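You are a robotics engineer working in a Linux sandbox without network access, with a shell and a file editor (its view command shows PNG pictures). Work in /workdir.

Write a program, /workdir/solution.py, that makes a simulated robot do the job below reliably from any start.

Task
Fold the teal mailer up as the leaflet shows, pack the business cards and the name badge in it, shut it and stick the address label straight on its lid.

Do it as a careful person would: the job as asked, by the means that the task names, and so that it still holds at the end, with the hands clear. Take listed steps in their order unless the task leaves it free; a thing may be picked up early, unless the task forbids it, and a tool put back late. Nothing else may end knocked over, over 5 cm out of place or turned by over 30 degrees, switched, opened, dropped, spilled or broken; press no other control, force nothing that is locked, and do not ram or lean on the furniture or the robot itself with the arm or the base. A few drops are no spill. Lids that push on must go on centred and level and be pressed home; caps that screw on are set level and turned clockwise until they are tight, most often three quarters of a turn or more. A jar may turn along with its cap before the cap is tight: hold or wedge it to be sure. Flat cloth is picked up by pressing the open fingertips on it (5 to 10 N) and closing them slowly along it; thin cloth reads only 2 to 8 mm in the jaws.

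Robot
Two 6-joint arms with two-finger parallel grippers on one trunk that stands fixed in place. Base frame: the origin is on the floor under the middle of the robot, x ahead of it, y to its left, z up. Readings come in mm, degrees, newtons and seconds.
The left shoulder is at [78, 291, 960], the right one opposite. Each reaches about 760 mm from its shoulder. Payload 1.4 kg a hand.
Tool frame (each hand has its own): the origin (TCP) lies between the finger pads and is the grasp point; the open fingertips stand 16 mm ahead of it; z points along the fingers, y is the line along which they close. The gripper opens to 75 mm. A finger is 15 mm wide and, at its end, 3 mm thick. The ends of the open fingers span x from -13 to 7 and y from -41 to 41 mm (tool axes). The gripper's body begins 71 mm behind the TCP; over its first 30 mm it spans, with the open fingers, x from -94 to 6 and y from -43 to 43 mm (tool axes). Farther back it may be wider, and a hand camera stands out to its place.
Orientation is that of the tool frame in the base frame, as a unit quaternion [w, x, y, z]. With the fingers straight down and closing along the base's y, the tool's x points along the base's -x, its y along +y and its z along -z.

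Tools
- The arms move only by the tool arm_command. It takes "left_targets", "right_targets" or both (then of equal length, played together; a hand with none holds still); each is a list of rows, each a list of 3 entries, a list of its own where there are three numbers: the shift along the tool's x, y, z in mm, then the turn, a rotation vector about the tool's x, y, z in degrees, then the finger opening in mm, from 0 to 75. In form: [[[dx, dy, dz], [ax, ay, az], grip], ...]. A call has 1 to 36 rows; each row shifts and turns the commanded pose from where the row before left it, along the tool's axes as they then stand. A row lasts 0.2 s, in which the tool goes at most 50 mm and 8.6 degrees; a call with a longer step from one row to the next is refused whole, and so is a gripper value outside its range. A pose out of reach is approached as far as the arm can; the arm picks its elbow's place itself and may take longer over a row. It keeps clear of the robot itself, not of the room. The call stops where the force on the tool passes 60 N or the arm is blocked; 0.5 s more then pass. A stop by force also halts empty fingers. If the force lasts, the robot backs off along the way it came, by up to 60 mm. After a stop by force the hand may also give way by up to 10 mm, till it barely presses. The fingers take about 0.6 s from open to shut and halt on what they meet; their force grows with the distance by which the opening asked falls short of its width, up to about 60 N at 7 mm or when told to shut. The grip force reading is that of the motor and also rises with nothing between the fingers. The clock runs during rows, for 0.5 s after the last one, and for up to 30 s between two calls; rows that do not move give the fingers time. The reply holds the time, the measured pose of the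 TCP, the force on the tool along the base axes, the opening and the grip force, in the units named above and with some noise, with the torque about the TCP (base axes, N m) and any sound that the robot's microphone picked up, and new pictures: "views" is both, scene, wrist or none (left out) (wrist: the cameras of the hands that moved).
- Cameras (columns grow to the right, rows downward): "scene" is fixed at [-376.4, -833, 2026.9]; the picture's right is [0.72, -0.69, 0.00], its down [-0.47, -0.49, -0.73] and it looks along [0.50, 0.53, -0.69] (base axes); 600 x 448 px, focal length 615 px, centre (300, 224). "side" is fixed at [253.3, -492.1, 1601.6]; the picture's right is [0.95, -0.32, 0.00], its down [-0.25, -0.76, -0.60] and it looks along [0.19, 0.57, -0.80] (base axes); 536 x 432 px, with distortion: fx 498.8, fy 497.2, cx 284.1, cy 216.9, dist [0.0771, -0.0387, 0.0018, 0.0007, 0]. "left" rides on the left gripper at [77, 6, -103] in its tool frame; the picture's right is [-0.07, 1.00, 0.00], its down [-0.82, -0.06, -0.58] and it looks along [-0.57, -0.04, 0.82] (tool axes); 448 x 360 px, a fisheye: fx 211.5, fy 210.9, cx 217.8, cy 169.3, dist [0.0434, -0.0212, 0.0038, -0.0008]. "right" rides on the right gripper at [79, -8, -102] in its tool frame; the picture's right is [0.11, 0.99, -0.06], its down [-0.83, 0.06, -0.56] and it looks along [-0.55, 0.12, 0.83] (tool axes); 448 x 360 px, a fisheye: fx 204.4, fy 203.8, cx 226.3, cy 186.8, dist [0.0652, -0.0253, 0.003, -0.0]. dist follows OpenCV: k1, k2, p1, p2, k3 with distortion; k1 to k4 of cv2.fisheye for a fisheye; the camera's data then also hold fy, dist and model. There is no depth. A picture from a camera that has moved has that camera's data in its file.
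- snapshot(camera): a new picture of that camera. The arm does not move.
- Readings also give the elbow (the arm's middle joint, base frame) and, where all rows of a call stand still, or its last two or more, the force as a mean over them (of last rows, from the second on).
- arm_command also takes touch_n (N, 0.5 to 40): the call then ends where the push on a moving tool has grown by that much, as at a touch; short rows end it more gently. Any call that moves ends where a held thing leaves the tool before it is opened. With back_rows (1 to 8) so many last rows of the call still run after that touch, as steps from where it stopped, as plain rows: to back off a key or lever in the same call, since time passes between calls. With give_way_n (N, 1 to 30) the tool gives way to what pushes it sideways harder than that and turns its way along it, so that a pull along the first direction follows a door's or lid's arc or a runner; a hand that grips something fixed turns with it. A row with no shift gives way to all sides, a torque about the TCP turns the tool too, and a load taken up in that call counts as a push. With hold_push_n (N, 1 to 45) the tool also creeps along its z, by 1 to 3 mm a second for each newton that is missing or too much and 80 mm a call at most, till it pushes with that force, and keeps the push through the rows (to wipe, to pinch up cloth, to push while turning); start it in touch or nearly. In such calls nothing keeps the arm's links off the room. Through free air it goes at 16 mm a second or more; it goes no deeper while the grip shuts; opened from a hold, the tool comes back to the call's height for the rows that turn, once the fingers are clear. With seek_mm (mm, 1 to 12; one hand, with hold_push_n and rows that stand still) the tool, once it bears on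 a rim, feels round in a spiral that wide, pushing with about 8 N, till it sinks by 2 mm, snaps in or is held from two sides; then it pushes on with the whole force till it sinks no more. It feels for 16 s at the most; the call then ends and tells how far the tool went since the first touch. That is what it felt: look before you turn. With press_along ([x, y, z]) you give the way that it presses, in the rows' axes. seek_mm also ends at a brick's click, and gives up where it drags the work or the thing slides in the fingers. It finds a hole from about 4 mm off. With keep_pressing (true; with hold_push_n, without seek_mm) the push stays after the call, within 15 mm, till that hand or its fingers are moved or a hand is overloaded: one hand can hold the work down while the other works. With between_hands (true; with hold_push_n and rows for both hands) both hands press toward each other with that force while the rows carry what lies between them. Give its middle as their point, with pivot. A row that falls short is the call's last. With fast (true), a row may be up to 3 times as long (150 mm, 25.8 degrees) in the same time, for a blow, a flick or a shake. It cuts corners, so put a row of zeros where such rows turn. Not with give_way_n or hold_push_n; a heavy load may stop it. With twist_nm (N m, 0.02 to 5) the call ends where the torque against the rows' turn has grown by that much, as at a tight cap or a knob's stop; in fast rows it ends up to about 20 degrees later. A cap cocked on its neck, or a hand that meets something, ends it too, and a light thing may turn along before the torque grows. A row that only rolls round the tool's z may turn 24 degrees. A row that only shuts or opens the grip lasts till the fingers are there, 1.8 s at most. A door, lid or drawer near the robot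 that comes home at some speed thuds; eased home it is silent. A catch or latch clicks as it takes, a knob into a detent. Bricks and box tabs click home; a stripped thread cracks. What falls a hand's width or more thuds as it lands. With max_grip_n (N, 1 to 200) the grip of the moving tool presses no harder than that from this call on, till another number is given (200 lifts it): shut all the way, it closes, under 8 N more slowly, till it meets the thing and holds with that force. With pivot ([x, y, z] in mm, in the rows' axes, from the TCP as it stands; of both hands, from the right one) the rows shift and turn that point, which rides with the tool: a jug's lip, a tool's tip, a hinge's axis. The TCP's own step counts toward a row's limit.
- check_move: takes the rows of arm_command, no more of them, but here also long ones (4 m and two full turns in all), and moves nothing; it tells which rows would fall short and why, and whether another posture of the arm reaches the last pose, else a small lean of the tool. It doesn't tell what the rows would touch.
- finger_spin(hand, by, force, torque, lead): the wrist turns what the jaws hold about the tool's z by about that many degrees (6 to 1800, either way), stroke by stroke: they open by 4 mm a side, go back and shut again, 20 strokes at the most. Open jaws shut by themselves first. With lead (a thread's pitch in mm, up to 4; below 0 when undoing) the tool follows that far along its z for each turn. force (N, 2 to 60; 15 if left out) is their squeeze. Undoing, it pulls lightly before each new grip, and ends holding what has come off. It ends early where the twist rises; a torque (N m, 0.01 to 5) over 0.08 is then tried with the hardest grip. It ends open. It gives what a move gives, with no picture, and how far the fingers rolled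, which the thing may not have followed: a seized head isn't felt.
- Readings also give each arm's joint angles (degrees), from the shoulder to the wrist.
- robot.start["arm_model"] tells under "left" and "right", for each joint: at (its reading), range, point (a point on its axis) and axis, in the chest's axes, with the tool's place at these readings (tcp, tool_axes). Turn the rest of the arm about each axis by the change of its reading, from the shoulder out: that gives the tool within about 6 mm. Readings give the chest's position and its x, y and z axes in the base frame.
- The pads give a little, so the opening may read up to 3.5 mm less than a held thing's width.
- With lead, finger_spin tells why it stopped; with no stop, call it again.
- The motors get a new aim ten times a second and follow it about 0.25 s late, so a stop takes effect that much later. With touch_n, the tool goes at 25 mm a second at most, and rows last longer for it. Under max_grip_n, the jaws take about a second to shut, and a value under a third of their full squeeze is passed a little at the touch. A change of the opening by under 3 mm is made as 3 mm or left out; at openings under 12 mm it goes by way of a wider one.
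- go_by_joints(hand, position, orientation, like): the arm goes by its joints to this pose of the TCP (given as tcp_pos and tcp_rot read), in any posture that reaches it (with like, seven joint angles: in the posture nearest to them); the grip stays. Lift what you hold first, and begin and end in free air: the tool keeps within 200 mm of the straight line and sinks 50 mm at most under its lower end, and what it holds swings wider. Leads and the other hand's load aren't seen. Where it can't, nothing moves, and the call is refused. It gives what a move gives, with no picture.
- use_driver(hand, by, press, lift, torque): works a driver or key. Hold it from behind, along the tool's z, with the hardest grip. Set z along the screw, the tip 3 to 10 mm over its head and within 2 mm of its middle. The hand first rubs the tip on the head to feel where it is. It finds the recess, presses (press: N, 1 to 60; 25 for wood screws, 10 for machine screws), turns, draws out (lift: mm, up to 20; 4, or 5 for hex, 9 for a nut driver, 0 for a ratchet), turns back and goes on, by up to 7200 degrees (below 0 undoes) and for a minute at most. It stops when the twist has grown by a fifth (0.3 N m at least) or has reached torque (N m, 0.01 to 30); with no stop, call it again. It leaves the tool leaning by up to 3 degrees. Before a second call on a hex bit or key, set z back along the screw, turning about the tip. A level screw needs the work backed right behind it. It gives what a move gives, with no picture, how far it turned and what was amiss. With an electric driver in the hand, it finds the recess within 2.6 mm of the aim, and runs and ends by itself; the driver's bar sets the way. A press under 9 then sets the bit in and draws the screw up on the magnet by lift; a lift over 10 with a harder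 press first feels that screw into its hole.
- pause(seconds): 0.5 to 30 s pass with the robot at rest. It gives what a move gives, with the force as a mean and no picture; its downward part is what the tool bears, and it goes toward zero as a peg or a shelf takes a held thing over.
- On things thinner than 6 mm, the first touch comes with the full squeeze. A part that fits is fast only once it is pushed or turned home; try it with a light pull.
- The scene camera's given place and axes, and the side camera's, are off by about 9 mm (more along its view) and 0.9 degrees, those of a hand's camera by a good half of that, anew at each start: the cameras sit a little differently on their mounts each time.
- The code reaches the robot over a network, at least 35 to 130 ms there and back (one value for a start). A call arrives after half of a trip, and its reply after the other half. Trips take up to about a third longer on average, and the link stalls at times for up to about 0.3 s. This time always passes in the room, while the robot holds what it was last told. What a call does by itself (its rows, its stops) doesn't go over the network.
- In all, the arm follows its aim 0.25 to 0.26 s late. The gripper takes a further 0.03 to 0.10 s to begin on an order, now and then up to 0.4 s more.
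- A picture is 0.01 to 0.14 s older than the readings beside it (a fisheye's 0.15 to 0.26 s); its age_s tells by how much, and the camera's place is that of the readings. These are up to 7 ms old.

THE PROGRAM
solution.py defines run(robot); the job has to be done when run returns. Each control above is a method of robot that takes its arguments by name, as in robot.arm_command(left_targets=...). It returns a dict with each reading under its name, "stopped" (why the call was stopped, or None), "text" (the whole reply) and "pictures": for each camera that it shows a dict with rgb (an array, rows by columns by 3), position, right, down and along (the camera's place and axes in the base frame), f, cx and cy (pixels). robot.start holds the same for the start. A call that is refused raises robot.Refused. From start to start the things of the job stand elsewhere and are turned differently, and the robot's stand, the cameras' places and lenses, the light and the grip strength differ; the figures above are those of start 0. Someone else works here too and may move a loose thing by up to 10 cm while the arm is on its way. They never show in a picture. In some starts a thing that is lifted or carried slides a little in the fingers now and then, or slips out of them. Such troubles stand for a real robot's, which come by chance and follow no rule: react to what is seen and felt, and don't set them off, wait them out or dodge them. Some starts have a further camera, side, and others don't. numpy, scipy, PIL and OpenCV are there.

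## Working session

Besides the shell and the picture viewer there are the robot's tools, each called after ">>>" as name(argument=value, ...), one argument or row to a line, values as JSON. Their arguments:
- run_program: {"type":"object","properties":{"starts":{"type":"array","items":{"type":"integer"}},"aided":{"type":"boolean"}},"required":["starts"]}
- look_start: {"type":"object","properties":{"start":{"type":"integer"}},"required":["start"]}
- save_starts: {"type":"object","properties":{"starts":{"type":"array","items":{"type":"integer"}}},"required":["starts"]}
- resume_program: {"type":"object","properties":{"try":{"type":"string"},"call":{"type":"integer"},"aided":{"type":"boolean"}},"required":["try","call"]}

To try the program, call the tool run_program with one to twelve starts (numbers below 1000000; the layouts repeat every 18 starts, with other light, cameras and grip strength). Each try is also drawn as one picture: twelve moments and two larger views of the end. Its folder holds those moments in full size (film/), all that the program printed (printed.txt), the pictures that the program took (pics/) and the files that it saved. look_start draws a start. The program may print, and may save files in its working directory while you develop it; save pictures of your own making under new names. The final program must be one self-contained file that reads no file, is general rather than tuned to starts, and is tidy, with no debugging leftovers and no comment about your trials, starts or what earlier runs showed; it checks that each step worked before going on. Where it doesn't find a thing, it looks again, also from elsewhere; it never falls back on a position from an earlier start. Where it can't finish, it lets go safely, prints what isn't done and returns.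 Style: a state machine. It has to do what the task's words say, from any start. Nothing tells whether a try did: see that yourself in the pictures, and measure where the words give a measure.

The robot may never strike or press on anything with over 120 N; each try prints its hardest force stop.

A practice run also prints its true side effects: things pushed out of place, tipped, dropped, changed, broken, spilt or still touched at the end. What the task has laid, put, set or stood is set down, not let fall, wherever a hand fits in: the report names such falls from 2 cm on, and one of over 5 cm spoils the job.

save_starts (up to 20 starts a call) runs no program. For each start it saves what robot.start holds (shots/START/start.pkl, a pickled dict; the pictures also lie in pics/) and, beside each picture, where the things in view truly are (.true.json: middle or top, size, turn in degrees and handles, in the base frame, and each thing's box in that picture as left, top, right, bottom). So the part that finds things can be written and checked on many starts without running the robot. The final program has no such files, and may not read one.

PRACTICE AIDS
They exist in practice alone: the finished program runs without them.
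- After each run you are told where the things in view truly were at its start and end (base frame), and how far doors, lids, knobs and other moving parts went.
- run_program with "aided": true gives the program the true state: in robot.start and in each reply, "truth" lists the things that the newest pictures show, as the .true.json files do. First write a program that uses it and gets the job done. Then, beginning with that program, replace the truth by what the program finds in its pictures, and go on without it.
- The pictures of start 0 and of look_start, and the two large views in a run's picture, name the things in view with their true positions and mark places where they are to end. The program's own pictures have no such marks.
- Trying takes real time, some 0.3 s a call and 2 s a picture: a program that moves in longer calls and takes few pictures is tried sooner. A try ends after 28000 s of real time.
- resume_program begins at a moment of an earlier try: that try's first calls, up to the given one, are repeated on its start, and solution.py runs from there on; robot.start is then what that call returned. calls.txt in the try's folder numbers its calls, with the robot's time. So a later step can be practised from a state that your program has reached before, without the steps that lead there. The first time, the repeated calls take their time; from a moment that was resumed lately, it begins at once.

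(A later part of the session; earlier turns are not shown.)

```bash
cd /workdir/s; cat 42_things.py 45_calib.py 50_bench.py 52_map.py 60_motion.py
```

```text
CARDS, BADGE, LABEL, FEEDER = 'business cards', 'name badge', 'address label', 'label feeder'
ITEMS = (CARDS, BADGE)
FEEDER_BEHIND_LABEL = 44.0
TINTS = {
    'blue': lambda view: (np.log(view.colour[..., 2] / view.colour[..., :2].max(-1)) - 0.08) / 0.3,
    'orange': lambda view: (np.log(view.red / view.colour[..., 1:].max(-1)) - 0.08) / 0.3,
    'pale': lambda view: np.minimum((view.red - 0.3) / 0.25, 3 - np.ptp(np.log(view.colour), axis=-1) / 0.12),
    'light': lambda view: (view.red - 0.35) / 0.3}

# How a thing's top looks. A patch is (tint, 1 if it has the tint or 0 if not, x from, x to, y from,
# y to) and is mirrored in y. A border is (tint, 1 if the tint is inside or -1, x from, x to, y).
Looks = namedtuple('Looks', 'size patches borders')
LOOKS = {
    CARDS: Looks(np.array([90.0, 56, 18]),
                 [('blue', 1, 37, 43, -22, 22), ('pale', 1, -35, 22, -18, 18), ('blue', 0, 36, 44, 37, 47),
                  ('blue', 0, 52, 60, -25, 25), ('orange', 0, -45, 55, 20, 36)],
                 [('blue', 1, 35.3, 45, 28), ('light', 1, -45, 35.3, 28)]),
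    BADGE: Looks(np.array([72.0, 36, 16]),
                 [('orange', 1, -28, 28, 15, 17), ('orange', 0, -20, 20, -5, 5), ('orange', 1, 32, 35, -12, 12),
                  ('orange', 0, -30, 30, 40, 50), ('orange', 0, 58, 66, -15, 15)],
                 [('orange', -1, -29.6, 29.6, 10.9), ('orange', 1, -36, 36, 18)]),
    LABEL: Looks(np.array([78.0, 56, 0]),
                 [('light', 1, -12, 34, -23, 23), ('light', 0, 0, 90, 35, 50), ('light', 0, 47, 92, -25, 25),
                  ('pale', 1, -36, 36, 21, 24)],
                 [('light', 1, -39, 39, 28)]),
    FEEDER: Looks(np.array([118.0, 120, 75.5]), [], [])}


class Thing(namedtuple('Thing', 'name pose scale')):
    """A thing seen. Its frame lies in the middle of its top, with x along its length."""

    @property
    def size(self):
        return LOOKS[self.name].size * [self.scale, self.scale, 1]

    def block(self):
        return self.pose @ shift(0, 0, -self.size[Z] / 2), self.size / 2

    def corners(self):
        pose, half = self.block()
        return carry(pose, half * list(itertools.product((-1, 1), repeat=3)))


def patch_points(x0, x1, y0, y1):
    return np.array(list(itertools.product(np.linspace(x0, x1, 4), np.linspace(y0, y1, 4), [0])))


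def likeness(name, view, poses):
    """From 0 to 1, how well the picture shows a thing's top at each of these poses."""
    tints = {tint: TINTS[tint](view).clip(0, 1) for tint, *_ in LOOKS[name].patches}
    shares = [1 - np.abs(sample(tints[tint], view.project(carry(poses, patch_points(*area) * [1, mirror, 1])), 0.5) - wanted).mean(-1)
              for tint, wanted, *area in LOOKS[name].patches for mirror in ((1, -1) if area[2] > 0 else (1,))]
    return np.mean(shares, 0) * np.min(shares, 0)


def fit_thing(guess, views, pose_spread=(15, 15, 1, 0.01, 0.01, 15), reaches=(7, 5, 3, 2, 2)):
    """Fits a thing's pose and size to its borders; also gives the share of them that is seen."""
    name, state, thing = guess.name, np.zeros(7), guess
    spread = np.r_[pose_spread, 1e-3 if name == LABEL else 0.05]
    tints = [{tint: TINTS[tint](view) for tint, *_ in LOOKS[name].borders} for view in views]
    for reach in reaches:
        rows, misses, tried = [], [], 0
        for (view, images), (tint, inside, x0, x1, y) in itertools.product(zip(views, tints), LOOKS[name].borders):
            flat, outward = along_edges([(x0, -y), (x1, -y), (x1, y), (x0, y)], 4)
            points, outward = carry(thing.pose, flat * thing.scale), outward @ thing.pose[:3, :3].T
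            if name == BADGE and inside > 0:
                points[((place(view.pose) - points) * outward).sum(1) > 0, Z] -= thing.size[Z]
            pixels, normals, gains = view.across(points, np.cross(thing.pose[:3, 2], outward), outward)
            steps = np.linspace(-1, 1, 21) * max(reach * np.median(norm(gains, axis=1)), 2)
            before, after = (sample(images[tint], pixels[:, None] + (steps[:, None] + d) * normals[:, None], np.nan) for d in (-0.7, 0.7))
            fall = np.nan_to_num(inside * (before - after))
            found, miss = peaks(fall, fall, steps, 0.1)
            levers = points - place(thing.pose)
            rows.append(np.c_[gains, np.radians(np.cross(levers, gains)), (gains * (flat @ thing.pose[:3, :3].T)).sum(1)][found])
            misses.append(miss[found])
            tried += len(points)
        rows, misses = np.vstack(rows), np.concatenate(misses)
        step, _ = robust_step(rows, misses, state, spread, max(reach / 3, 0.8), 2.5)
        state += step
        thing = Thing(name, nudge(guess.pose, state), guess.scale + state[6])
    return (np.abs(misses - rows @ step) < 1.5).sum() / tried, thing


def spot_thing(name, view, height):
    """How surely (0 to 1), and where on a level at this height, a picture shows a thing's top."""
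    tint, _, *area = LOOKS[name].patches[0]
    level = level_points(np.arange(200, 840, 4.0), np.arange(-720, 640, 4.0), height)
    tinted = sample(TINTS[tint](view).clip(0, 1), view.project(level))
    lone = (tinted - cv2.blur(tinted, (27, 27))) * (unit(place(view.pose) - level)[..., Z] > 0.45)
    lone = cv2.blur(lone, (max(1, int(min(area[1] - area[0], area[3] - area[2]) / 5)),) * 2).ravel()
    anchors = level.reshape(-1, 3)[np.argsort(-lone)[:np.clip((lone > 0.35).sum(), 1, 900)]]
    poses = (shift(*anchors.T)[:, None] @ turn(Z, np.arange(0, 360, 12)) @ shift(*-patch_points(*area).mean(0))).reshape(-1, 4, 4)
    scores, finds = likeness(name, view, poses), []
    for _ in range(4):
        best = scores.argmax()
        share, thing = fit_thing(Thing(name, poses[best], 1.0), [view])
        finds.append((scores[best] * share ** 4, thing))
        scores[norm(place(poses) - place(poses[best]), axis=1) < 60] = 0
    return max(finds, key=lambda find: find[0])


# --------------------------------------------------------------------------------- calibration

OPEN_FINGERTIPS = np.array([(5.2, -39.45, 0), (5.2, 39.45, 0)])


def mount_error(errors):
    return shift(*errors[MOUNT][:3]) @ spin(errors[MOUNT][3:])


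def true_camera_pose(hand, joints, told_pose, errors):
    return true_tip_pose(hand, joints, errors) @ inv(tip_pose(hand, joints)) @ told_pose @ mount_error(errors)


class ArmSurvey:
    """One arm's pictures of the flat blank and of its own fingertips."""

    def __init__(self, views, sightings):
        self.hand, self.view = views[0].hand, views[0]
        self.tool = np.mean([inv(view.told_pose) @ view.reading for view in views], 0)
        self.tips = fingertip_pixels(views, self.view.project(carry(self.tool, OPEN_FINGERTIPS), np.eye(4)))
        good = [(view, sighting) for view, sighting in zip(views, sightings) if sighting.support > 120]
        if len(good) < 12:
            raise Setback('the blank was seen in too few pictures')
        self.joints = np.array([view.joints for view, _ in good])
        self.told = np.array([view.told_pose for view, _ in good])
        self.cameras = np.array([sighting.camera for _, sighting in good])
        jitter = np.diag([0.9, 0.9, 0.7, 0.13, 0.13, 0.13]) ** 2
        self.weights = inv(np.linalg.cholesky(inv([sighting.information for _, sighting in good]) + jitter))

    def misses(self, errors, blank):
        """For each picture, in standard deviations: the camera's pose as seen less as reckoned."""
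        reckoned = inv(blank) @ true_camera_pose(self.hand, self.joints, self.told, errors)
        gaps = np.c_[place(self.cameras) - place(reckoned), rotvec_of(self.cameras @ inv(reckoned))]
        return np.einsum('nij,nj->ni', self.weights, gaps)

    def residuals(self, errors, blank):
        misses = self.misses(errors, blank)
        squares = (misses ** 2).sum(1, keepdims=True) / 20 + 1e-9
        tips = self.view.project(carry(self.tool, OPEN_FINGERTIPS), mount_error(errors))
        return np.r_[(misses * np.sqrt(np.log1p(squares) / squares)).ravel(), (tips - self.tips).ravel() / 0.4,
                     (errors - ERROR_MEAN) / ERROR_SPREAD]


def calibrate(surveys, blank):
    """Both arms' errors and the blank's pose that explain the surveys best."""
    def unpack(values):
        return values[4:].reshape(2, -1), shift(*values[:3]) @ turn(Z, values[3])

    def residuals(values):
        errors, pose = unpack(values)
        return np.concatenate([survey.residuals(own, pose) for survey, own in zip(surveys, errors)])

    start = np.r_[place(blank), yaw_of(blank), ERROR_MEAN, ERROR_MEAN]
    scale = np.r_[5, 5, 5, 1, ERROR_SPREAD, ERROR_SPREAD]
    return unpack(optimize.least_squares(residuals, start, x_scale=scale, max_nfev=40, ftol=1e-4).x)


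# ----------------------------------------------------------------------------------- the bench

CELL = 10.0
GRID_X, GRID_Y, GRID_Z = np.arange(100, 901, CELL), np.arange(-800, 801, CELL), np.arange(0, 401, CELL)
GRID = level_points(GRID_X, GRID_Y, 0)
LOW_CLUTTER, TALL_CLUTTER = 40, 320     # heights taken for what lies in front and stands at the back
BACK_OF_BENCH = 375
MAILER = 'mailer'


class Bench:
    """What is known of the bench: its top, and all that stands on it."""

    def __init__(self):
        self.corner = shift(200, 800, SHOULDER[LEFT][Z] - 200)      # front left, x pointing back
        self.mailer = None
        self.things = {}
        self.set_clutter(np.where(GRID[..., X] > 650, 400, 80))

    @property
    def height(self):
        return place(self.corner)[Z]

    def set_clutter(self, heights):
        """Takes the height of what stands on each cell, and reckons the distances from it."""
        self.clutter = heights
        self.distances = CELL * (ndimage.distance_transform_edt(GRID_Z >= heights[..., None]) - 0.5).astype(np.float32)

    def inset(self, points):
        """How far points lie within the edges of the top."""
        local = (points - place(self.corner)) @ self.corner[:3, :3]
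        return np.minimum(local[..., X], -local[..., Y])

    def distance(self, points, ignoring=()):
        """Distance from the clutter, the robot's trunk, the things and the mailer."""
        blocks = list(TRUNK_BLOCKS) + [thing.block() for name, thing in self.things.items() if name not in ignoring]
        if self.mailer and MAILER not in ignoring:
            blocks += self.mailer.blocks()
        cells = np.moveaxis(points - [GRID_X[0], GRID_Y[0], self.height], -1, 0) / CELL
        distance = ndimage.map_coordinates(self.distances, cells, order=1, mode='nearest')
        for block in blocks:
            distance = np.minimum(distance, distance_to_block(points, *block))
        return distance

    def above_top(self, points):
        return np.hypot(np.maximum(points[..., Z] - self.height, 0), np.minimum(self.inset(points), 0))

    def clearance(self, centres, radii):
        return (np.minimum(self.distance(centres), self.above_top(centres)) - radii).min(-1)


def map_bench(views, blank, things):
    """The top's corner and the clutter's heights, from the shading that all pictures agree on."""
    fine, height = 4, place(blank.pose)[Z] - CARD / 2
    level = level_points(*(np.arange(axis[0], axis[-1] + 1, CELL / fine) for axis in (GRID_X, GRID_Y)), height)
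    fields = {hand: cv2.erode(np.uint8(np.percentile([v.red for v in views if v.hand == hand], 92, axis=0) > 0.55), disc(4))
              for hand in HANDS}
    totals, counts = 0, 1
    for view in views:
        hidden = view.silhouette(blank)
        for thing in things:
            cv2.fillConvexPoly(hidden, cv2.convexHull(np.int32(view.project(thing.corners()))), 1)
        shade = np.where(fields[view.hand] > cv2.dilate(hidden, disc(4)), np.log(view.red), np.nan)
        slope = np.stack(np.gradient(sample(shade, view.project(level), np.nan)), -1).clip(-0.1, 0.1)
        totals, counts = totals + np.nan_to_num(slope), counts + np.isfinite(slope)
    slopes = totals / counts

    near = (level[..., X] < 560) & (np.abs(level[..., Y]) < 500)
    edges = []
    for yaw in np.arange(-30, 30, 0.25):
        inward = [cos(yaw), sin(yaw)]
        rises = np.bincount(np.int32(level[near][:, :2] @ inward + 500.5), slopes[near] @ inward)
        rises = ndimage.gaussian_filter1d(rises, 2) - ndimage.gaussian_filter1d(rises, 12)
        edges.append((rises.max(), rises.argmax() - 500, yaw))
    _, front, yaw = max(edges)
    corner = turn(Z, yaw) @ shift(front, 0, height)
    local = carry(inv(corner), level)
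    on_edge = (np.abs(local[..., X]) < 4) & (local[..., Y] > 0) & (counts[..., 0] > 2)
    end = np.cumsum(np.bincount(np.int32(local[on_edge][:, Y]), slopes[on_edge] @ corner[:2, 0] - 0.025)).argmax()

    rough = (norm(cv2.GaussianBlur(slopes, (0, 0), 1), axis=-1) > 0.014) & (local[..., X] > 25) & (local[..., Y] < end - 25)
    for thing in things:
        rough &= distance_to_block(level, *thing.block()) > 15 + thing.size[Z] / 2
    for block in blank.blocks():
        rough &= distance_to_block(level, *block) > 15
    covered = cv2.morphologyEx(np.uint8(rough), cv2.MORPH_CLOSE, disc(14))
    covered = cv2.morphologyEx(cv2.erode(covered, disc(2)), cv2.MORPH_OPEN, disc(4))
    tall = np.maximum.accumulate(covered & (local[..., X] > BACK_OF_BENCH), axis=0)
    heights = np.maximum(covered * float(LOW_CLUTTER), tall * float(TALL_CLUTTER))
    return corner @ shift(0, end, 0), heights[::fine, ::fine]


# -------------------------------------------------------------------------------------- moving

Way = namedtuple('Way', 'pose grip force speed', defaults=(0.0, (0, 0, 0), 12.0))
Way.__doc__ = """A waypoint: fingertip pose, opening, force to exert, and mm a row on the way there."""
ROW_SHIFT, ROW_TURN, CALL_ROWS = 48.0, 8.3, 36


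class Arm:
    """One arm: what it was told, what it reads, and how its readings differ from the truth."""

    def __init__(self, hand, reply):
        self.hand = hand
        self.errors = ERROR_MEAN.copy()
        self.white = white_of(reply['pictures'][hand]['rgb'])
        self.load = None                        # the thing held, posed in the fingertips' frame
        self.read(reply)
        self.aim = Way(self.pose, WIDE_OPEN)
        self.restart()

    def read(self, reply):
        w, x, y, z = reply[self.hand + '_tcp_rot']
        self.reading = (shift(*reply[self.hand + '_tcp_pos']) @ spin(np.degrees(Rotation.from_quat([x, y, z, w]).as_rotvec()))
                        @ shift(0, 0, TIP_BEYOND_TCP))
        self.joints = joints_for(self.hand, self.reading)[0]
        self.width = reply[self.hand + '_gripper_width']

    def restart(self):
        """Takes the measured pose as the commanded one, as the robot does after a stop."""
        self.command, self.wanted, self.lead = self.reading, self.joints, np.zeros(6)
        self.aim = Way(self.pose, self.aim.grip)

    @property
    def pose(self):
        return true_tip_pose(self.hand, self.joints, self.errors)

    def joints_to_reach(self, poses):
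        """The motor angles at which the fingertips truly are at these poses."""
        joints = joints_for(self.hand, poses)[0]
        for _ in range(3):
            nominal = tip_pose(self.hand, joints) @ inv(true_tip_pose(self.hand, joints, self.errors)) @ poses
            joints = joints_for(self.hand, nominal)[0]
        return joints

    def view(self, picture):
        view = View(picture, self.white)
        view.hand, view.joints, view.reading = self.hand, self.joints, self.reading
        self.correct(view)
        return view

    def correct(self, view):
        view.pose = true_camera_pose(self.hand, view.joints, view.told_pose, self.errors)

    def spheres(self, joints, grip, upper_arm=False):
        """The spheres that cover the arm and what it holds."""
        centres, radii = body_spheres(self.hand, joints, grip, upper_arm)
        if self.load is None:
            return centres, radii
        return np.concatenate([centres, carry(tip_pose(self.hand, joints), self.load.corners())], -2), np.r_[radii, [10] * 8]

    def commands(self, ways):
        """Poses to command for these row-sized steps, led ahead for friction and for the force."""
        joints = self.joints_to_reach(np.array([way.pose for way in ways]))
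        frames = link_frames(self.hand, joints)
        torques = joint_torques(self.hand, frames, place(frames[:, 6]), [way.force for way in ways])
        led = joints + torques / JOINT_STIFFNESS
        for row, wanted in zip(led, joints):
            change = wanted - self.wanted
            self.lead = self.lead + np.clip(np.sign(change) * JOINT_DRAG - self.lead, -np.abs(change), np.abs(change))
            self.wanted = wanted
            row += self.lead
        self.aim = ways[-1]
        return tip_pose(self.hand, np.clip(led, JOINT_LOW + 0.7, JOINT_HIGH - 0.7))

    def row_toward(self, pose, grip):
        """One row that goes as far toward a commanded pose as a row may, and whether it arrives."""
        tcp = shift(0, 0, -TIP_BEYOND_TCP)
        step = inv(self.command @ tcp) @ pose @ tcp
        offset, rotvec = place(step), rotvec_of(step)
        excess = max(1.0, norm(offset) / ROW_SHIFT, norm(rotvec) / ROW_TURN)
        self.command = self.command @ tcp @ shift(*offset / excess) @ spin(rotvec / excess) @ inv(tcp)
        return [(offset / excess).tolist(), (rotvec / excess).tolist(), float(np.clip(grip, 0, WIDE_OPEN))], excess == 1


def in_rows(starts, plans):
    """Cuts the hands' waypoints into steps of one row each, in step with each other."""
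    steps = {hand: [] for hand in plans}
    last = dict(starts)
    for ways in zip(*plans.values()):
        legs = [(last[hand], way) for hand, way in zip(plans, ways)]
        count = 1
        for a, b in legs:
            distance, angle = apart(a.pose, b.pose)
            count = max(count, distance / b.speed, angle / min(7.5, 0.6 * b.speed), norm(np.subtract(a.force, b.force)) / 3)
        fractions = np.linspace(0, 1, int(np.ceil(count - 1e-6)) + 1)[1:]
        for hand, (a, b) in zip(plans, legs):
            steps[hand] += [Way(pose, b.grip, a.force + part * np.subtract(b.force, a.force))
                            for pose, part in zip(blend(a.pose, b.pose, fractions), fractions)]
            last[hand] = b
    return steps


class Hands:
    """Both arms, moved in true fingertip poses and kept clear of what the bench model holds."""

    def __init__(self, robot, bench):
        self.robot, self.bench = robot, bench
        self.arms = {hand: Arm(hand, robot.start) for hand in HANDS}
        self.random = np.random.default_rng(0)
        self.clicks = 0

    def __getitem__(self, hand):
        return self.arms[hand]

    def take(self, reply):
        for arm in self.arms.values():
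            if arm.hand + '_tcp_pos' in reply:
                arm.read(reply)
        self.clicks += str(reply.get('heard', '')).count('click')
        return reply

    def look(self, hand):
        return self[hand].view(self.take(self.robot.snapshot(camera=hand))['pictures'][hand])

    def wait(self, seconds):
        self.take(self.robot.pause(seconds=seconds))

    def play(self, steps):
        """Sends row-sized steps in one call; tells how many of them were done."""
        commands = {hand: self[hand].commands(ways) for hand, ways in steps.items()}
        rows, origins = {hand: [] for hand in steps}, []
        done = 0
        while done < len(next(iter(steps.values()))) and len(origins) < CALL_ROWS:
            arrived = True
            for hand, ways in steps.items():
                row, there = self[hand].row_toward(commands[hand][done], ways[done].grip)
                rows[hand].append(row)
                arrived &= there
            origins.append(done)
            done += arrived
        reply = self.take(self.robot.arm_command(**{hand + '_targets': rows[hand] for hand in rows}))
        short = [hand for hand in steps if any(key.startswith(hand) and 'reach' in key for key in reply)]
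        if not reply['stopped'] and not short:
            return done
        for hand in steps if reply['stopped'] else short:
            self[hand].restart()
        if 'left the tool' not in str(reply['stopped']):
            raise Setback(reply['stopped'] or 'a pose was out of reach')
        row = [int(word) for word in reply['stopped'].split() if word.isdigit()] + [1]
        return origins[min(row[0], len(origins)) - 1] + 1

    def together(self, plans):
        """Moves the hands through their waypoints, of which each has equally many."""
        steps = in_rows({hand: self[hand].aim for hand in plans}, plans)
        while any(steps.values()):
            done = self.play({hand: ways[:CALL_ROWS] for hand, ways in steps.items()})
            steps = {hand: ways[done:] for hand, ways in steps.items()}

    def follow(self, hand, ways):
        self.together({hand: ways})

    def settle(self, hand, tolerance=1.5):
        """Leads the command on, in free air, till the hand has really arrived."""
        arm = self[hand]
        for _ in range(2):
            if apart(arm.pose, arm.aim.pose)[0] < tolerance:
                return
            arm.lead = np.clip(arm.lead + 0.8 * (arm.wanted - arm.joints), -1.5, 1.5)
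            self.follow(hand, [arm.aim])

    def grip(self, hand, opening):
        """Opens or shuts the fingers and gives them time."""
        self.follow(hand, [self[hand].aim._replace(grip=opening)] * 3)

    def clearance(self, hand, joints, grip):
        """The least gap between an arm at these angles and anything else."""
        other = self[OTHER[hand]]
        spheres = self[hand].spheres(joints, grip)
        return np.minimum(self.bench.clearance(*spheres),
                          sphere_gap(spheres, other.spheres(joints_for(other.hand, other.pose)[0], other.width, True)))

    def route(self, hand, goal, grip, margin):
        """A clear way through joint space to a pose, as a list of joint angles, or None."""
        ends = np.array([self[hand].aim.pose, goal])
        count = 260
        vias = blend(*ends, np.clip(self.random.uniform(-0.3, 1.3, count), 0, 1))
        vias[:, :3, 3] += (self.random.normal([-20, -30 * SIDE[hand], 70], 70, (count, 3))
                           * self.random.uniform(0.2, 1.6, (count, 1)))
        backed = [pose for d in (25, 60, 110) for end in ends for pose in (shift(0, 0, d) @ end, end @ shift(0, 0, -d))]
        nodes, reach = joints_for(hand, np.concatenate([ends, backed, vias]))
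        gaps = self.clearance(hand, nodes, grip)

        def is_clear(joints):
            away = norm(place(tip_pose(hand, joints))[:, None] - place(ends), axis=-1)
            return self.clearance(hand, joints, grip) > np.minimum((gaps[:2] - 3 + 0.2 * away).min(1), margin)

        nodes = nodes[(is_clear(nodes) & (reach > 7)) | (np.arange(len(nodes)) < 2)]
        tips = place(tip_pose(hand, nodes))
        lengths = norm(tips[:, None] - tips, axis=-1) + 2 * np.abs(nodes[:, None] - nodes).max(-1)
        costs, checked = lengths + 60, set()
        for _ in range(500):
            total, before = csgraph.dijkstra(costs, indices=0, return_predecessors=True)
            if np.isinf(total[1]):
                break
            chain = [1]
            while chain[0]:
                chain.insert(0, before[chain[0]])
            for a, b in zip(chain, chain[1:]):
                if (a, b) not in checked and not is_clear(np.linspace(nodes[a], nodes[b], int(lengths[a, b] / 14) + 3)).all():
                    costs[a, b] = costs[b, a] = np.inf
                    costs[:, [node for node in (a, b) if node > 1]] += 12
                    break
                checked.add((a, b))
            else:
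                return nodes[chain]
        return None

    def go(self, hand, pose, grip=None, speed=36.0):
        """Takes a hand through free air to a pose."""
        grip = self[hand].aim.grip if grip is None else grip
        if joints_for(hand, pose)[1] < -3:
            raise Setback('a pose is out of reach')
        for margin in (22, 12, 6):
            route = self.route(hand, pose, grip, margin)
            if route is not None:
                break
        else:
            raise Setback('there is no clear way')
        poses = tip_pose(hand, np.vstack([np.linspace(a, b, 120) for a, b in zip(route, route[1:])]))
        steps = inv(poses[:-1]) @ poses[1:]
        effort = np.r_[0, np.cumsum(np.maximum(norm(place(steps), axis=1) / speed, norm(rotvec_of(steps), axis=1) / 7.2))]
        paces = np.r_[0.35, 0.7, np.ones(int(effort[-1])), 0.6, 0.3, 0.1]
        marks = np.searchsorted(effort, np.cumsum(paces)[:-1] / paces.sum() * effort[-1])
        self.follow(hand, [Way(step, grip, speed=ROW_SHIFT) for step in list(poses[marks]) + [pose]])
```

```bash
cd /workdir/s; cat 65_eyes.py 70_moves.py 72_handling.py 74_worker.py
```

```text
# ------------------------------------------------------------------------------------- looking

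CAMERA_PLACE = np.array([78.0, 0, -118])        # in the fingertips' frame
SIGHT_LINE = 10                                 # the middle of the unhidden field, off the tool's z
SURE = 0.28                                     # least score of a thing that is really seen


def lookout(hand, x, y, height):
    out = np.array([x - SHOULDER[hand][X], y - SHOULDER[hand][Y], 0])
    return shift(x, y, height) @ facing(-UP + unit(out) * (norm(out) - 220) / 400, -out)


class Eyes:
    """Keeps the bench model true, with the cameras on the hands."""
    LOOKOUTS = ((330, 480), (430, 300), (400, 100), (300, 30), (300, 200))

    def __init__(self, hands):
        self.hands, self.bench, self.random = hands, hands.bench, hands.random

    def park(self, hand):
        self.hands.go(hand, lookout(hand, 300, -380 * SIDE[hand], 1020))

    def look_round(self, hand):
        views = []
        for x, y in self.LOOKOUTS:
            self.hands.go(hand, lookout(hand, x, -y * SIDE[hand], 1000), WIDE_OPEN)
            views.append(self.hands.look(hand))
        return views

    def calibration_poses(self, view, blank, count):
        """Varied poses over the blank from which a hand's camera sees most of it."""
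        hand, random, tries = view.hand, self.random, 5000
        tips = random.uniform([300, -170, 70], [560, 170, 230], (tries, 3))
        tips += [0, place(blank)[Y] / 2 - 60 * SIDE[hand], place(blank)[Z]]
        poses = (shift(*tips.T) @ turn(X, SIDE[hand] * random.uniform(-15, 65, tries))
                 @ turn(Y, 180 - random.uniform(-15, 55, tries)) @ turn(Z, random.uniform(-180, 180, tries)))
        joints, margin = joints_for(hand, poses)
        cameras = poses @ inv(view.reading) @ view.told_pose
        pixels = view.project(carry(inv(cameras), carry(blank, EDGE_POINTS[::12])), np.eye(4))
        offsets = pixels - [view.lens['cx'], view.lens['cy']]
        seen = ((norm(offsets, axis=-1) < 0.95 * view.lens['f']) & (pixels[..., 1] > 5) & (offsets[..., 1] < 25)).mean(1)
        good = np.flatnonzero((margin > 8) & (seen > 0.5))
        good = good[self.hands.clearance(hand, joints[good], WIDE_OPEN) > 25]
        if len(good) < count:
            raise Setback('the blank lies out of sight')
        scaled, chosen = joints[good] / [15, 15, 25, 35, 25, 50], [0]
        while len(chosen) < count:
            chosen.append(norm(scaled[:, None] - scaled[chosen], axis=-1).min(1).argmax())
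        left, tour, at = list(good[chosen]), [], self.hands[hand].joints
        while left:
            tour.append(left.pop(np.abs(joints[left] - at).max(1).argmin()))
            at = joints[tour[-1]]
        return poses[tour]

    def circle_blank(self, hand):
        """One hand's pictures of the bench and the flat blank, and the blank's rough pose."""
        views = self.look_round(hand)
        (share, blank), view = max(((find_blank(view, self.bench.height), view) for view in views), key=lambda f: f[0][0])
        if share < 0.4:
            raise Setback('no flat mailer is to be seen')
        blank = view.pose @ inv(sight_blank(view, blank).camera)
        self.bench.corner[Z, 3] = place(blank)[Z]
        over_blank = norm(GRID[..., :2] - place(blank)[:2], axis=-1) < 120
        self.bench.set_clutter(np.where(over_blank, 20, self.bench.clutter))
        for pose in self.calibration_poses(view, blank, 30):
            self.hands.go(hand, pose)
            views.append(self.hands.look(hand))
        self.park(hand)
        return views, blank

    def survey(self):
        """Calibrates both arms on the flat blank, finds the things and maps the bench."""
        hands, bench = self.hands, self.bench
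        for hand in sorted(HANDS, key=lambda hand: SIDE[hand] * place(hands[hand].pose)[Y]):
            self.park(hand)
        (left, blank), (right, _) = (self.circle_blank(hand) for hand in HANDS)
        guesses = {view: find_blank(view, bench.height)[1] for view in left + right}
        for _ in range(2):
            surveys = [ArmSurvey(views, [sight_blank(view, guesses[view]) for view in views]) for views in (left, right)]
            (hands[LEFT].errors, hands[RIGHT].errors), blank = calibrate(surveys, blank)
            for view in guesses:
                hands[view.hand].correct(view)
                guesses[view] = blank
        for survey in surveys:
            arm = hands[survey.hand]
            arm.aim = Way(arm.pose, WIDE_OPEN)
            if ((survey.misses(arm.errors, blank) ** 2).sum(1) > 40).mean() > 0.25:
                raise Setback('the pictures of the blank do not agree')
        bench.mailer = Mailer(blank)
        bench.corner[Z, 3] = place(blank)[Z] - CARD / 2
        wide = len(self.LOOKOUTS)
        for name in (CARDS, BADGE, LABEL):
            if not (self.spot(name, left[:wide] + right[:wide]) or self.spot(name, left[wide:] + right[wide:])):
                raise Setback(f'no {name} to be seen')
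        bench.corner, heights = map_bench(left + right, bench.mailer, bench.things.values())
        bench.set_clutter(heights)

    def look_at(self, hand, target, direction, distance):
        """Takes a picture of a point from about this direction and distance."""
        count, random = 900, self.random
        toward = unit(unit(direction) + random.normal(0, 0.3, (count, 3)) * random.uniform(0, 1.6, (count, 1)))
        ranges = distance * random.uniform(0.92, 1.35, count)
        poses = (shift(*(target + toward * ranges[:, None]).T) @ turn(Z, atan(toward[:, Y], toward[:, X]))
                 @ turn(Y, 180 + np.degrees(np.arccos(toward[:, Z]))) @ turn(Z, random.uniform(0, 360, count))
                 @ turn(Y, SIGHT_LINE) @ shift(*-CAMERA_PLACE))
        joints, margin = joints_for(hand, poses)
        costs = (60 * norm(toward - unit(direction), axis=1) + 40 * np.abs(ranges / distance - 1)
                 + 0.12 * np.abs(joints[:, 5]) + 0.05 * np.abs(joints - self.hands[hand].joints).max(1))
        costs[(margin < 8) | (self.hands.clearance(hand, joints, WIDE_OPEN) < 32)] = np.inf
        if np.isinf(costs.min()):
            raise Setback('there is no place to look from')
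        self.hands.go(hand, poses[costs.argmin()], WIDE_OPEN)
        return self.hands.look(hand)

    def note(self, thing):
        if thing.name == LABEL:
            if thing.pose[:3, 0] @ self.bench.corner[:3, 0] < 0:
                thing = thing._replace(pose=thing.pose @ turn(Z, 180))
            self.bench.things[FEEDER] = Thing(FEEDER, thing.pose @ shift(FEEDER_BEHIND_LABEL, 0, 0), 1.0)
        self.bench.things[thing.name] = thing
        return thing

    def spot(self, name, views):
        """Searches pictures for a thing that lies in its usual way, and notes it."""
        top = self.bench.height + LOOKS[FEEDER if name == LABEL else name].size[Z]
        score, thing = max((spot_thing(name, view, top) for view in views), key=lambda find: find[0])
        return self.note(thing) if score > SURE else None

    def find(self, name, hand):
        """A close look at a thing; where it is not, wider looks from other sides."""
        for distance, stray in ((210, 0), (320, 0), (320, 0.5), (360, 0.5), (360, 0.8)):
            for _ in range(2):
                last = place(self.bench.things[name].pose)
                direction = UP + 0.3 * unit(SHOULDER[hand] - last) + self.random.normal(0, stray, 3) * [1, 1, 0]
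                thing = self.spot(name, [self.look_at(hand, last, direction, distance)])
                if thing is None:
                    break
                if distance == 210 and norm(place(thing.pose) - last) < 40:
                    return thing
                distance, stray = 210, 0
        raise Setback(f'no {name} to be seen')

    def confirm(self, name, hand):
        """From where the hand is, makes sure that a thing still lies where it was seen."""
        before = self.bench.things[name]
        share, thing = fit_thing(before, [self.hands.look(hand)])
        if share < 0.45 or norm(place(thing.pose) - place(before.pose)) > 7:
            raise Setback(f'the {name} moved')

    def watch(self, unsure=(), hands=HANDS):
        """Looks at the mailer with these hands and brings its model up to date."""
        points = self.bench.mailer.edges()[0]
        middle, reach = (points.min(0) + points.max(0)) / 2, norm(np.ptp(points, axis=0)) / 2
        views = [self.look_at(hand, middle, (-0.25, -0.7 * SIDE[hand], 1), 150 + 0.55 * reach) for hand in hands]
        self.track(views, unsure)
        return self.bench.mailer

    def track(self, views, unsure):
        pass


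# ------------------------------------------------------------------- moves in the mailer's frame

Step = namedtuple('Step', 'hand ways routed width rest folds', defaults=(False, None, 0, {}))
Step.__doc__ = """Part of a script. routed: the first waypoint is reached on a planned way. width: the
opening that has to be read after it. rest: seconds to wait then. folds: the creases' new angles."""
ONE_WALL, DOUBLE_WALL = (0.4, 5.0), (3.0, 8.0)
SET_TIME = 12           # how long a crease is held overbent


def tip(x, y, z, along, camera=(0, -1, 0)):
    """A fingertip pose, by its place, the way the fingers point and the side the camera is on."""
    return shift(x, y, z) @ facing(along, camera)


def down(newtons):
    return 0, 0, -newtons


def leaning(hand, x, y, z, lean):
    """A pose with the jaws closing along y and the hand leaning out to its own side."""
    return tip(x, y, z, (-SIDE[hand] * lean, 0, -1), (SIDE[hand], 0, 0))


def hold_down(hand, x, y, opening):
    """Steps that press the card to the bench, and that leave it."""
    high, low, on = (leaning(hand, SIDE[hand] * x, y, z, 0.8) for z in (70, 9, 1))
    return ([Step(hand, [Way(high, opening), Way(low, opening, speed=20), Way(on, opening), Way(on, opening, down(11))], True)],
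            [Step(hand, [Way(on, opening), Way(high, opening, speed=20)])])


def pinch(hand, pose, opening=34, distance=60):
    return [Step(hand, [Way(pose @ shift(0, 0, -distance), opening), Way(pose, opening)] + [Way(pose)] * 4, True, ONE_WALL)]


def unpinch(hand, pose, opening=26, distance=60):
    return [Step(hand, [Way(pose)] + [Way(pose, opening)] * 3 + [Way(pose @ shift(0, 0, -distance), opening, speed=18)])]


def on_front_wall(hand, angle):
    return shift(0, -HALF_DEPTH, 0) @ turn(X, 90 - angle) @ leaning(hand, SIDE[hand] * 52, 0, 32, 0.75)


def carry_script(hand, mailer, move):
    """Takes the mailer by its front wall and sets it down so much farther on."""
    hold, raised = on_front_wall(hand, mailer['front']), shift(0, 0, 5)
    return pinch(hand, hold) + [Step(hand, [Way(raised @ hold), Way(raised @ move @ hold)], width=ONE_WALL)] + unpinch(hand, move @ hold)


def front_script(hand, mailer, peak, rest, tilt):
    """The near one of the open fingers hooks under the front wall's edge and bends it over."""
    first = mailer['back'] < 45
    x, depth = SIDE[hand] * (45 if first else 15), min(24, (WIDE_OPEN * sin(tilt) - 8) / cos(tilt))

    def at(angle, gap=0.0, above=0.0):
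        opening = np.interp(angle, (60, 110), (WIDE_OPEN, 40))
        wall = shift(x, -HALF_DEPTH, 0) @ turn(X, -angle)
        if angle < 90 - tilt:
            near = place(wall @ shift(0, -WALL, -1)) + depth * np.array([0, sin(tilt), -cos(tilt)])
        else:
            near = place(wall @ shift(0, -np.interp(angle, (90 - tilt, 120), (WALL - depth, 39)), -2))
        pose = shift(*near + above * UP) @ turn(X, tilt) @ leaning(hand, 0, opening / 2 - gap, 0, 0.45)
        return Way(pose, opening, speed=7 if gap == 0 else 12)

    hold, leave = hold_down(OTHER[hand], *((55, 42, 50) if first else (180, 0, 66)))
    start = max(mailer['front'], 0)
    return hold + [Step(hand, [at(start, 16, 55), at(start, 12)] + [at(a) for a in np.linspace(start, peak, 10)], True, rest=SET_TIME),
                   Step(hand, [at(a) for a in np.linspace(peak, rest, 4)] + [at(rest, 10), at(rest, 12, 55)], folds={'front': rest})] + leave


def under_flap(hand, angle, x=60, above=0.0):
    radius, s = 186, SIDE[hand]
    return tip(s * x, HALF_DEPTH + radius * cos(angle) + 8 * sin(angle), radius * sin(angle) - 20 * max(cos(angle), 0) + above,
               (-s * 0.7, np.interp(angle, (60, 90), (0.5, 0.1)), -0.6))


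def lift_lid_script(hand, mailer):
    """One hand tips the blank up by its front wall, so that the other gets under the flap and raises it."""
    other, s = OTHER[hand], SIDE[hand]
    wall = on_front_wall(other, mailer['front'])
    tipped = shift(-s * 220, 0, 8) @ turn(Y, -s * 10) @ shift(s * 220, 0, 0) @ wall
    hold, leave = hold_down(other, 55, 0, 50)
    return (pinch(other, wall)
            + [Step(hand, [Way(under_flap(hand, 8, 122, 70))], True),
               Step(hand, [Way(under_flap(hand, 8, 122))]),
               Step(other, [Way(tipped, speed=9)], width=ONE_WALL),
               Step(hand, [Way(under_flap(hand, 8))]),
               Step(other, [Way(wall, speed=9)])]
            + unpinch(other, wall) + hold
            + [Step(hand, [Way(under_flap(hand, a), speed=16) for a in range(16, 65, 12)], rest=6),
               Step(hand, [Way(under_flap(hand, a), speed=20) for a in (50, 36, 20)] + [Way(under_flap(hand, 20, 125))], folds={'back': 30})]
            + leave)


def back_script(hand, mailer, peak, rest):
    """Bends the back wall over, with the lid as a lever."""
    hold, leave = hold_down(OTHER[hand], 192, 5, 60)
    start = max(mailer['back'] - 8, 9)
    return hold + [Step(hand, [Way(under_flap(hand, start, 135)), Way(under_flap(hand, start))]
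                        + [Way(under_flap(hand, a), speed=20) for a in np.linspace(start, peak, 12)], True, rest=SET_TIME + 8),
                   Step(hand, [Way(under_flap(hand, a), speed=20) for a in np.linspace(peak, rest - 20, 8)]
                        + [Way(under_flap(hand, rest - 20, 135), speed=20)], folds={'back': rest})] + leave


def ear_steps(hand, end, start, peak):
    """A fingertip sweeps an ear round its crease, low down where the card is stiffest."""
    s, k = SIDE[hand], {'front': -1, 'back': 1}[end]

    def at(angle, out=0.0, above=0.0):
        if end == 'front':
            along = -s * 0.8, np.interp(angle, (60, 132), (0.75, 0.35)), -1
        else:
            along = -s * np.interp(angle, (100, 130), (0.9, 0.45)), np.interp(angle, (30, 62, 100, 130), (0.1, 0.6, 0.8, 1.1)), -1
        radius = np.interp(angle, (100, 132), (38, 42))
        return Way(tip(s * (98.4 + radius * cos(angle) + out), k * (HALF_DEPTH - radius * sin(angle)), 12 + above, along), speed=10)

    first = start - 36
    return [Step(hand, [at(first, 60, 22), at(first, 35)] + [at(a) for a in np.linspace(first, peak, 8)], True, rest=SET_TIME),
            Step(hand, [at(a) for a in np.linspace(peak, 55, 4)] + [at(55, 60, 22)], folds={f'{hand} {end} ear': 90})]


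def ears_script(hand, mailer, peaks):
    other = OTHER[hand]
    wall, upright = on_front_wall(other, mailer['front']), on_front_wall(other, 88)
    steps = pinch(other, wall) + [Step(other, [Way(upright, force=down(5))])]
    for end, peak in peaks.items():
        steps += ear_steps(hand, end, mailer[f'{hand} {end} ear'], peak)
    return steps + unpinch(other, wall)


def astride_side(hand, x, z, lean):
    """A pose with the jaws closing across a side wall, leaning out by so many degrees."""
    return tip(SIDE[hand] * x, 0, z, (-SIDE[hand] * sin(lean), 0.4, -cos(lean)))


def side_script(hand, mailer):
    """Gets under a side panel, stands it up and rolls its inner half down over the ears."""
    other, s = OTHER[hand], SIDE[hand]
    wall, upright = on_front_wall(other, mailer['front']), on_front_wall(other, 89)

    def under(angle, radius=95.0):
        return Way(astride_side(hand, 103 + radius * cos(angle), radius * sin(angle), np.interp(angle, (40, 75), (63, 50))))

    def fork(lean, opening, z):
        return [Way(astride_side(hand, 102 - opening / 2 * cos(lean), z + opening / 2 * sin(lean), lean), opening, speed=8)] * 3

    steps, start = pinch(other, wall), 40
    if mailer[f'{hand} outer'] < 35:
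        edge, roll = (HALF_WIDTH, 19) if mailer[f'{other} outer'] > 45 else (220, 13)
        rolled = shift(-s * edge, 0, 0) @ turn(Y, -s * roll) @ shift(s * edge, 0, 0)
        steps += [Step(hand, [Way(astride_side(hand, 246, 64, 63))], True),
                  Step(other, [Way(upright), Way(rolled @ upright, speed=7)], width=ONE_WALL),
                  Step(hand, [under(start)])]
    else:
        start = mailer[f'{hand} outer'] - 20
        steps += [Step(hand, [under(start, 150), under(start)], True)]
    return steps + [
        Step(other, [Way(upright, speed=6), Way(upright, force=down(5))], width=ONE_WALL),
        Step(hand, [under(a) for a in np.linspace(start, 90, 5)] + fork(50, 50, 45) + fork(25, 50, 45) + fork(5, 48, 40)
             + fork(0, 38, 26) + fork(-2, 25, 22), folds={f'{hand} outer': 90, f'{hand} top': 87, f'{hand} inner': 93})
    ] + unpinch(other, upright) + [Step(other, [Way(leaning(other, -s * 170, -60, 120, 0.75), 26, speed=24)])]


def rock_steps(hand):
    """Squeezes the doubled side wall and rocks it under a push, so that its tabs find their slots."""
    return [Step(hand, [Way(astride_side(hand, 98, 23, lean), 0, down(push), 8) for _ in range(3)])
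            for lean, push in ((0, 2), (-8, 9), (-15, 13), (-20, 15), (-3, 3))]


def leave_side(hand):
    return [Step(hand, [Way(astride_side(hand, 98, 24, -2), opening) for opening in (0, 12, 12, 12, 30, 30)]
                 + [Way(shift(0, -28, 0) @ astride_side(hand, 98, 90, 0), 30, speed=18)])]


def on_lid(hand, x, beyond, lean, lid=-3.0, twist=0.0):
    """A pinch on the raised lid, so far beyond the flap's crease."""
    crease = shift(SIDE[hand] * x, HALF_DEPTH + 1, WALL) @ turn(X, lid) @ shift(0, 0, LID_DEPTH)
    return crease @ turn(X, twist) @ leaning(hand, 0, 0, beyond, lean)


def wing_script(hand, mailer, peak):
    """One hand steadies the lid while the other's fingertip sweeps a wing round."""
    other, s = OTHER[hand], SIDE[hand]
    lid = mailer['back'] + mailer['lid'] - 90

    def at(angle, radius=36.0):
        heading = 17 + 0.4 * max(0, angle - 40)
        return Way(tip(s * (LID_HALF_WIDTH + radius * cos(angle)), 61 - radius * sin(angle), 120,
                       (-s * cos(heading), sin(heading), -0.4)), speed=10)

    first = mailer[f'{hand} wing'] - 45
    clear, hold = on_lid(other, 120, 36, 1.2, lid), on_lid(other, 55, -14, 1.2, lid)
    return [Step(other, [Way(clear, 45), Way(hold, 45)] + [Way(hold)] * 4 + [Way(on_lid(other, 55, -14, 1.2), force=down(3))], True, ONE_WALL),
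            Step(hand, [Way(shift(s * 55, 0, 0) @ at(first, 42).pose), at(first, 42)] + [at(a) for a in np.linspace(first + 20, peak, 9)],
                 True, rest=SET_TIME),
            Step(hand, [at(150), at(120, 42), at(85, 50), at(60, 90)], folds={f'{hand} wing': 97}),
            Step(other, [Way(hold)] + [Way(hold, 45)] * 3 + [Way(clear, 45, speed=18)])]


def flap_script(hand, mailer, peak):
    """Pinches the tuck flap and twists it forward."""
    def at(twist, lid=mailer['back'] + mailer['lid'] - 90):
        return on_lid(hand, 15, 16, 1.0, lid, twist)

    start, rest = mailer['flap'], 0.57 * peak
    bend = [Way(at(twist, np.interp(twist, (0, 60, 110), (-3, -12, -24))), 0, down(3), 8) for twist in np.linspace(start, peak, 5)]
    return (pinch(hand, at(start), 45, 85) + [Step(hand, bend, width=ONE_WALL, rest=SET_TIME, folds={'flap': rest})]
            + unpinch(hand, at(rest), 20, 75))


def shut_script(hand, mailer):
    """One finger behind the lid and one on the flap steer both down, the flap inside the front wall."""
    hinge = shift(0, HALF_DEPTH, WALL)

    def by_flap(lid, flap, tilt, opening, above=0.0):
        near = place(hinge @ turn(X, lid) @ shift(0, 0, LID_DEPTH) @ turn(X, flap) @ shift(0, 2, 38))
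        return Way(shift(*near + above * UP) @ turn(X, tilt) @ leaning(hand, 0, opening / 2, 0, 0.3), opening, speed=7)

    def by_lid(lid, push=0.0, above=0.0):
        far = place(hinge @ turn(X, lid) @ shift(0, 2, LID_DEPTH - 37))
        return Way(shift(*far + above * UP) @ leaning(hand, 0, -28, 0, 0.3), 56, down(push), 7 + above / 6)

    flap = mailer['flap']
    stages = ((2, 112, 5, 42), (20, 115, 15, 38), (45, 115, 25, 39), (58, 115, 30, 41), (70, 115, 32, 44))
    return [Step(hand, [by_flap(0, flap, 8, 46, 35), by_flap(0, flap, 5, 46)] + [by_flap(*stage) for stage in stages], True),
            Step(hand, [by_lid(75), by_lid(92), by_lid(92, 6), by_lid(92), by_lid(92, above=70)],
                 folds={'lid': 88, 'flap': 92, 'left wing': 92, 'right wing': 92})]


def press_steps(hand, x, y, push, z=WALL + 2):
    high, on = (leaning(hand, x, y, z + above, 0.6) for above in (40, 0))
    return [Step(hand, [Way(high), Way(on), Way(on, force=down(push)), Way(on), Way(high, speed=20)], True)]


# ----------------------------------------------------------------------- moves in a thing's frame

def on_item(item, half_turn, tilt):
    """A grip across an item's width, with the hand leaning back along its length."""
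    return turn(Z, half_turn) @ shift(2, 0, 3 + 7 * abs(sin(tilt)) - item.size[Z]) @ turn(Y, 180 - tilt)


def pick_script(hand, item, hold):
    width = item.size[Y]
    wide, tight = min(width + 22, WIDE_OPEN), width - 6
    return [Step(hand, [Way(shift(0, 0, 45) @ hold, wide)], True),
            Step(hand, [Way(hold, wide, speed=10)] * 2 + [Way(hold, tight)] * 4 + [Way(shift(0, 0, 45) @ hold, tight)],
                 width=(tight + 1, width + 5))]


def put_script(hand, item, hold, depth, slack):
    width = item.size[Y]
    tight, loose, low = width - 6, width + slack, shift(0, 0, 2.5) @ hold
    return [Step(hand, [Way(shift(0, 0, depth) @ hold @ shift(0, 0, -8), tight)], True, (tight + 1, width + 5)),
            Step(hand, [Way(shift(0, 0, depth / 2) @ hold, tight), Way(low, tight, speed=8), Way(low, tight)] + [Way(low, loose)] * 4
                 + [Way(shift(0, 0, depth - 15) @ hold @ shift(0, 0, -20), loose)])]


def seat_in_mailer(item, things):
    """Where an item's top belongs: clear of the ends, where the lid's wings come down."""
    cards = things[CARDS].size[X]
    x, y, yaw = (74 - cards / 2, 3, 180) if item.name == CARDS else (61 - cards - item.size[Y] / 2, 5, 90)
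    return shift(x, y, item.size[Z] + CARD / 2) @ turn(Z, yaw)


def rake_script(hand, item, heading, tilt, roll):
    """The shut fingers bear on an item's far edge and draw it nearer."""
    far = min(item.size[X] / max(abs(cos(heading)), 0.01), item.size[Y] / max(abs(sin(heading)), 0.01)) / 2 + 8

    def at(x, z, tilt):
        return turn(Z, heading) @ shift(far + x, 0, z) @ turn(Y, 180 - tilt) @ turn(Z, roll)

    after = max(tilt - 15, 15)
    return [Step(hand, [Way(at(-10, 35, tilt))], True),
            Step(hand, [Way(at(0, 5, tilt)), Way(at(0, -7, tilt), force=down(1.5)), Way(at(-105, -8, after), force=down(1.5), speed=9),
                        Way(at(-100, -6, after)), Way(at(-100, 40, after))])]


def on_label(x, z, swing, pitch, side, back=0.0):
    """Jaws round the label's free end; with a swing they come from aside and take a corner."""
    corner = -16 * np.clip(swing / 30, -1, 1)
    return shift(x, corner, z) @ turn(Z, swing) @ tip(-back, 0, 0, (cos(pitch), 0, -sin(pitch)), (0, side, 0))


def peel_script(hand, swing, pitch, side):
    def at(x, z, back=0.0, pitch=pitch):
        return on_label(x, z, swing, pitch, side, back)

    return [Step(hand, [Way(at(-27, 14, 38), 26)], True),
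            Step(hand, [Way(at(-27, 2, 24), 24), Way(at(-27, 0), 24, speed=8), Way(at(-27, 0), 24)]),
            Step(hand, [Way(at(-27, 0), 12)] + [Way(at(-27, 0))] * 4
                 + [Way(at(-25, 10), speed=5), Way(at(-21, 25), speed=5), Way(at(-17, 45), speed=5), Way(at(-20, 85), speed=8)])]


def lay_script(hand, swing, side):
    """Rolls the label down from its far end; the other hand pins it while the jaws draw off."""
    def at(x, z, pitch, back=0.0):
        return on_label(x, z, swing, pitch, side, back)

    return ([Step(hand, [Way(at(-19, 75, 30))], True)],
            [Step(hand, [Way(at(-19, 50, 30), speed=8)] + [Way(at(*stage), speed=5) for stage in ((-19, 36, 30), (-24, 20, 25), (-28, 6, 22))])],
            [Step(hand, [Way(at(-28, 9, 22), 12)] * 4 + [Way(at(-28, 9, 22, 30), 12, speed=5), Way(at(-28, 35, 22, 70), 12)])])


# ------------------------------------------------------------------------------ playing scripts

LEANS = np.array([0, -6, 6, -12, 12, -18, 18, -24, 24.0])      # about the line on which the jaws close
NO_LEAN = LEANS[:1]
TIP_SPHERES = np.r_[0:4, 10:14]


def key_ways(script, hand):
    """Poses and openings that stand for all of a hand's waypoints."""
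    ways = [way for step in script if step.hand == hand for way in step.ways]
    marks = np.array([(way.pose[:3] * [70, 70, 70, 1]).ravel() for way in ways])
    chosen = [0]
    while (gaps := norm(marks[:, None] - marks[chosen], axis=-1).min(1)).max() > 22:
        chosen.append(gaps.argmax())
    return np.array([ways[k].pose for k in chosen]), np.array([ways[k].grip for k in chosen])


class Worker:
    """Judges where a script can be played, and plays it."""

    def __init__(self, hands):
        self.hands, self.bench = hands, hands.bench

    def strains(self, hand, poses, grips, ignoring):
        """For each pose: 0 if it is well in reach and clear of everything, else the more the worse."""
        joints, margin = joints_for(hand, poses)
        centres, radii = body_spheres(hand, joints, grips)
        gaps = (self.bench.distance(centres, ignoring) - radii).min(-1)
        above = np.delete(self.bench.above_top(centres) - radii, TIP_SPHERES, -1).min(-1)
        return 4 * np.maximum(6 - margin, 0) + 3 * np.maximum(12 - gaps, 0) + 3 * np.maximum(2 - above, 0)

    def judge(self, script, frames, ignoring, leans=LEANS):
        """For each frame, the strain of a script played there, and each hand's best lean."""
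        total, best = 0, {}
        for hand in {step.hand for step in script}:
            poses, grips = key_ways(script, hand)
            strains = np.array([self.strains(hand, frames[..., None, :, :] @ poses @ turn(Y, lean), grips, ignoring).max(-1)
                                + 0.3 * abs(lean) for lean in leans])
            total, best[hand] = total + strains.min(0), leans[strains.argmin(0)]
        return total, best

    def sweep(self, script, frame):
        """Centres and radii of spheres that cover the arms' ways through a script."""
        spheres = []
        for hand, lean in self.judge(script, frame, (MAILER,) + ITEMS)[1].items():
            poses, grips = key_ways(script, hand)
            centres, radii = body_spheres(hand, joints_for(hand, frame @ poses @ turn(Y, lean))[0], grips)
            spheres.append(np.c_[centres.reshape(-1, 3), np.tile(radii, len(poses))])
        return np.vstack(spheres)

    def play(self, script, frame, leans=None):
        for step in script:
            lean = turn(Y, leans[step.hand] if leans else 0)
            ways = [way._replace(pose=frame @ way.pose @ lean, force=frame[:3, :3] @ way.force) for way in step.ways]
            if step.routed:
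                self.hands.go(step.hand, ways[0].pose, ways[0].grip)
                self.hands.settle(step.hand)
                ways = ways[1:]
            self.hands.follow(step.hand, ways)
            if step.width and not step.width[0] < self.hands[step.hand].width < step.width[1]:
                raise Setback(f'the {step.hand} hand does not hold what it should')
            if step.rest:
                self.hands.wait(step.rest)
            self.bench.mailer = self.bench.mailer.folded(step.folds)
```

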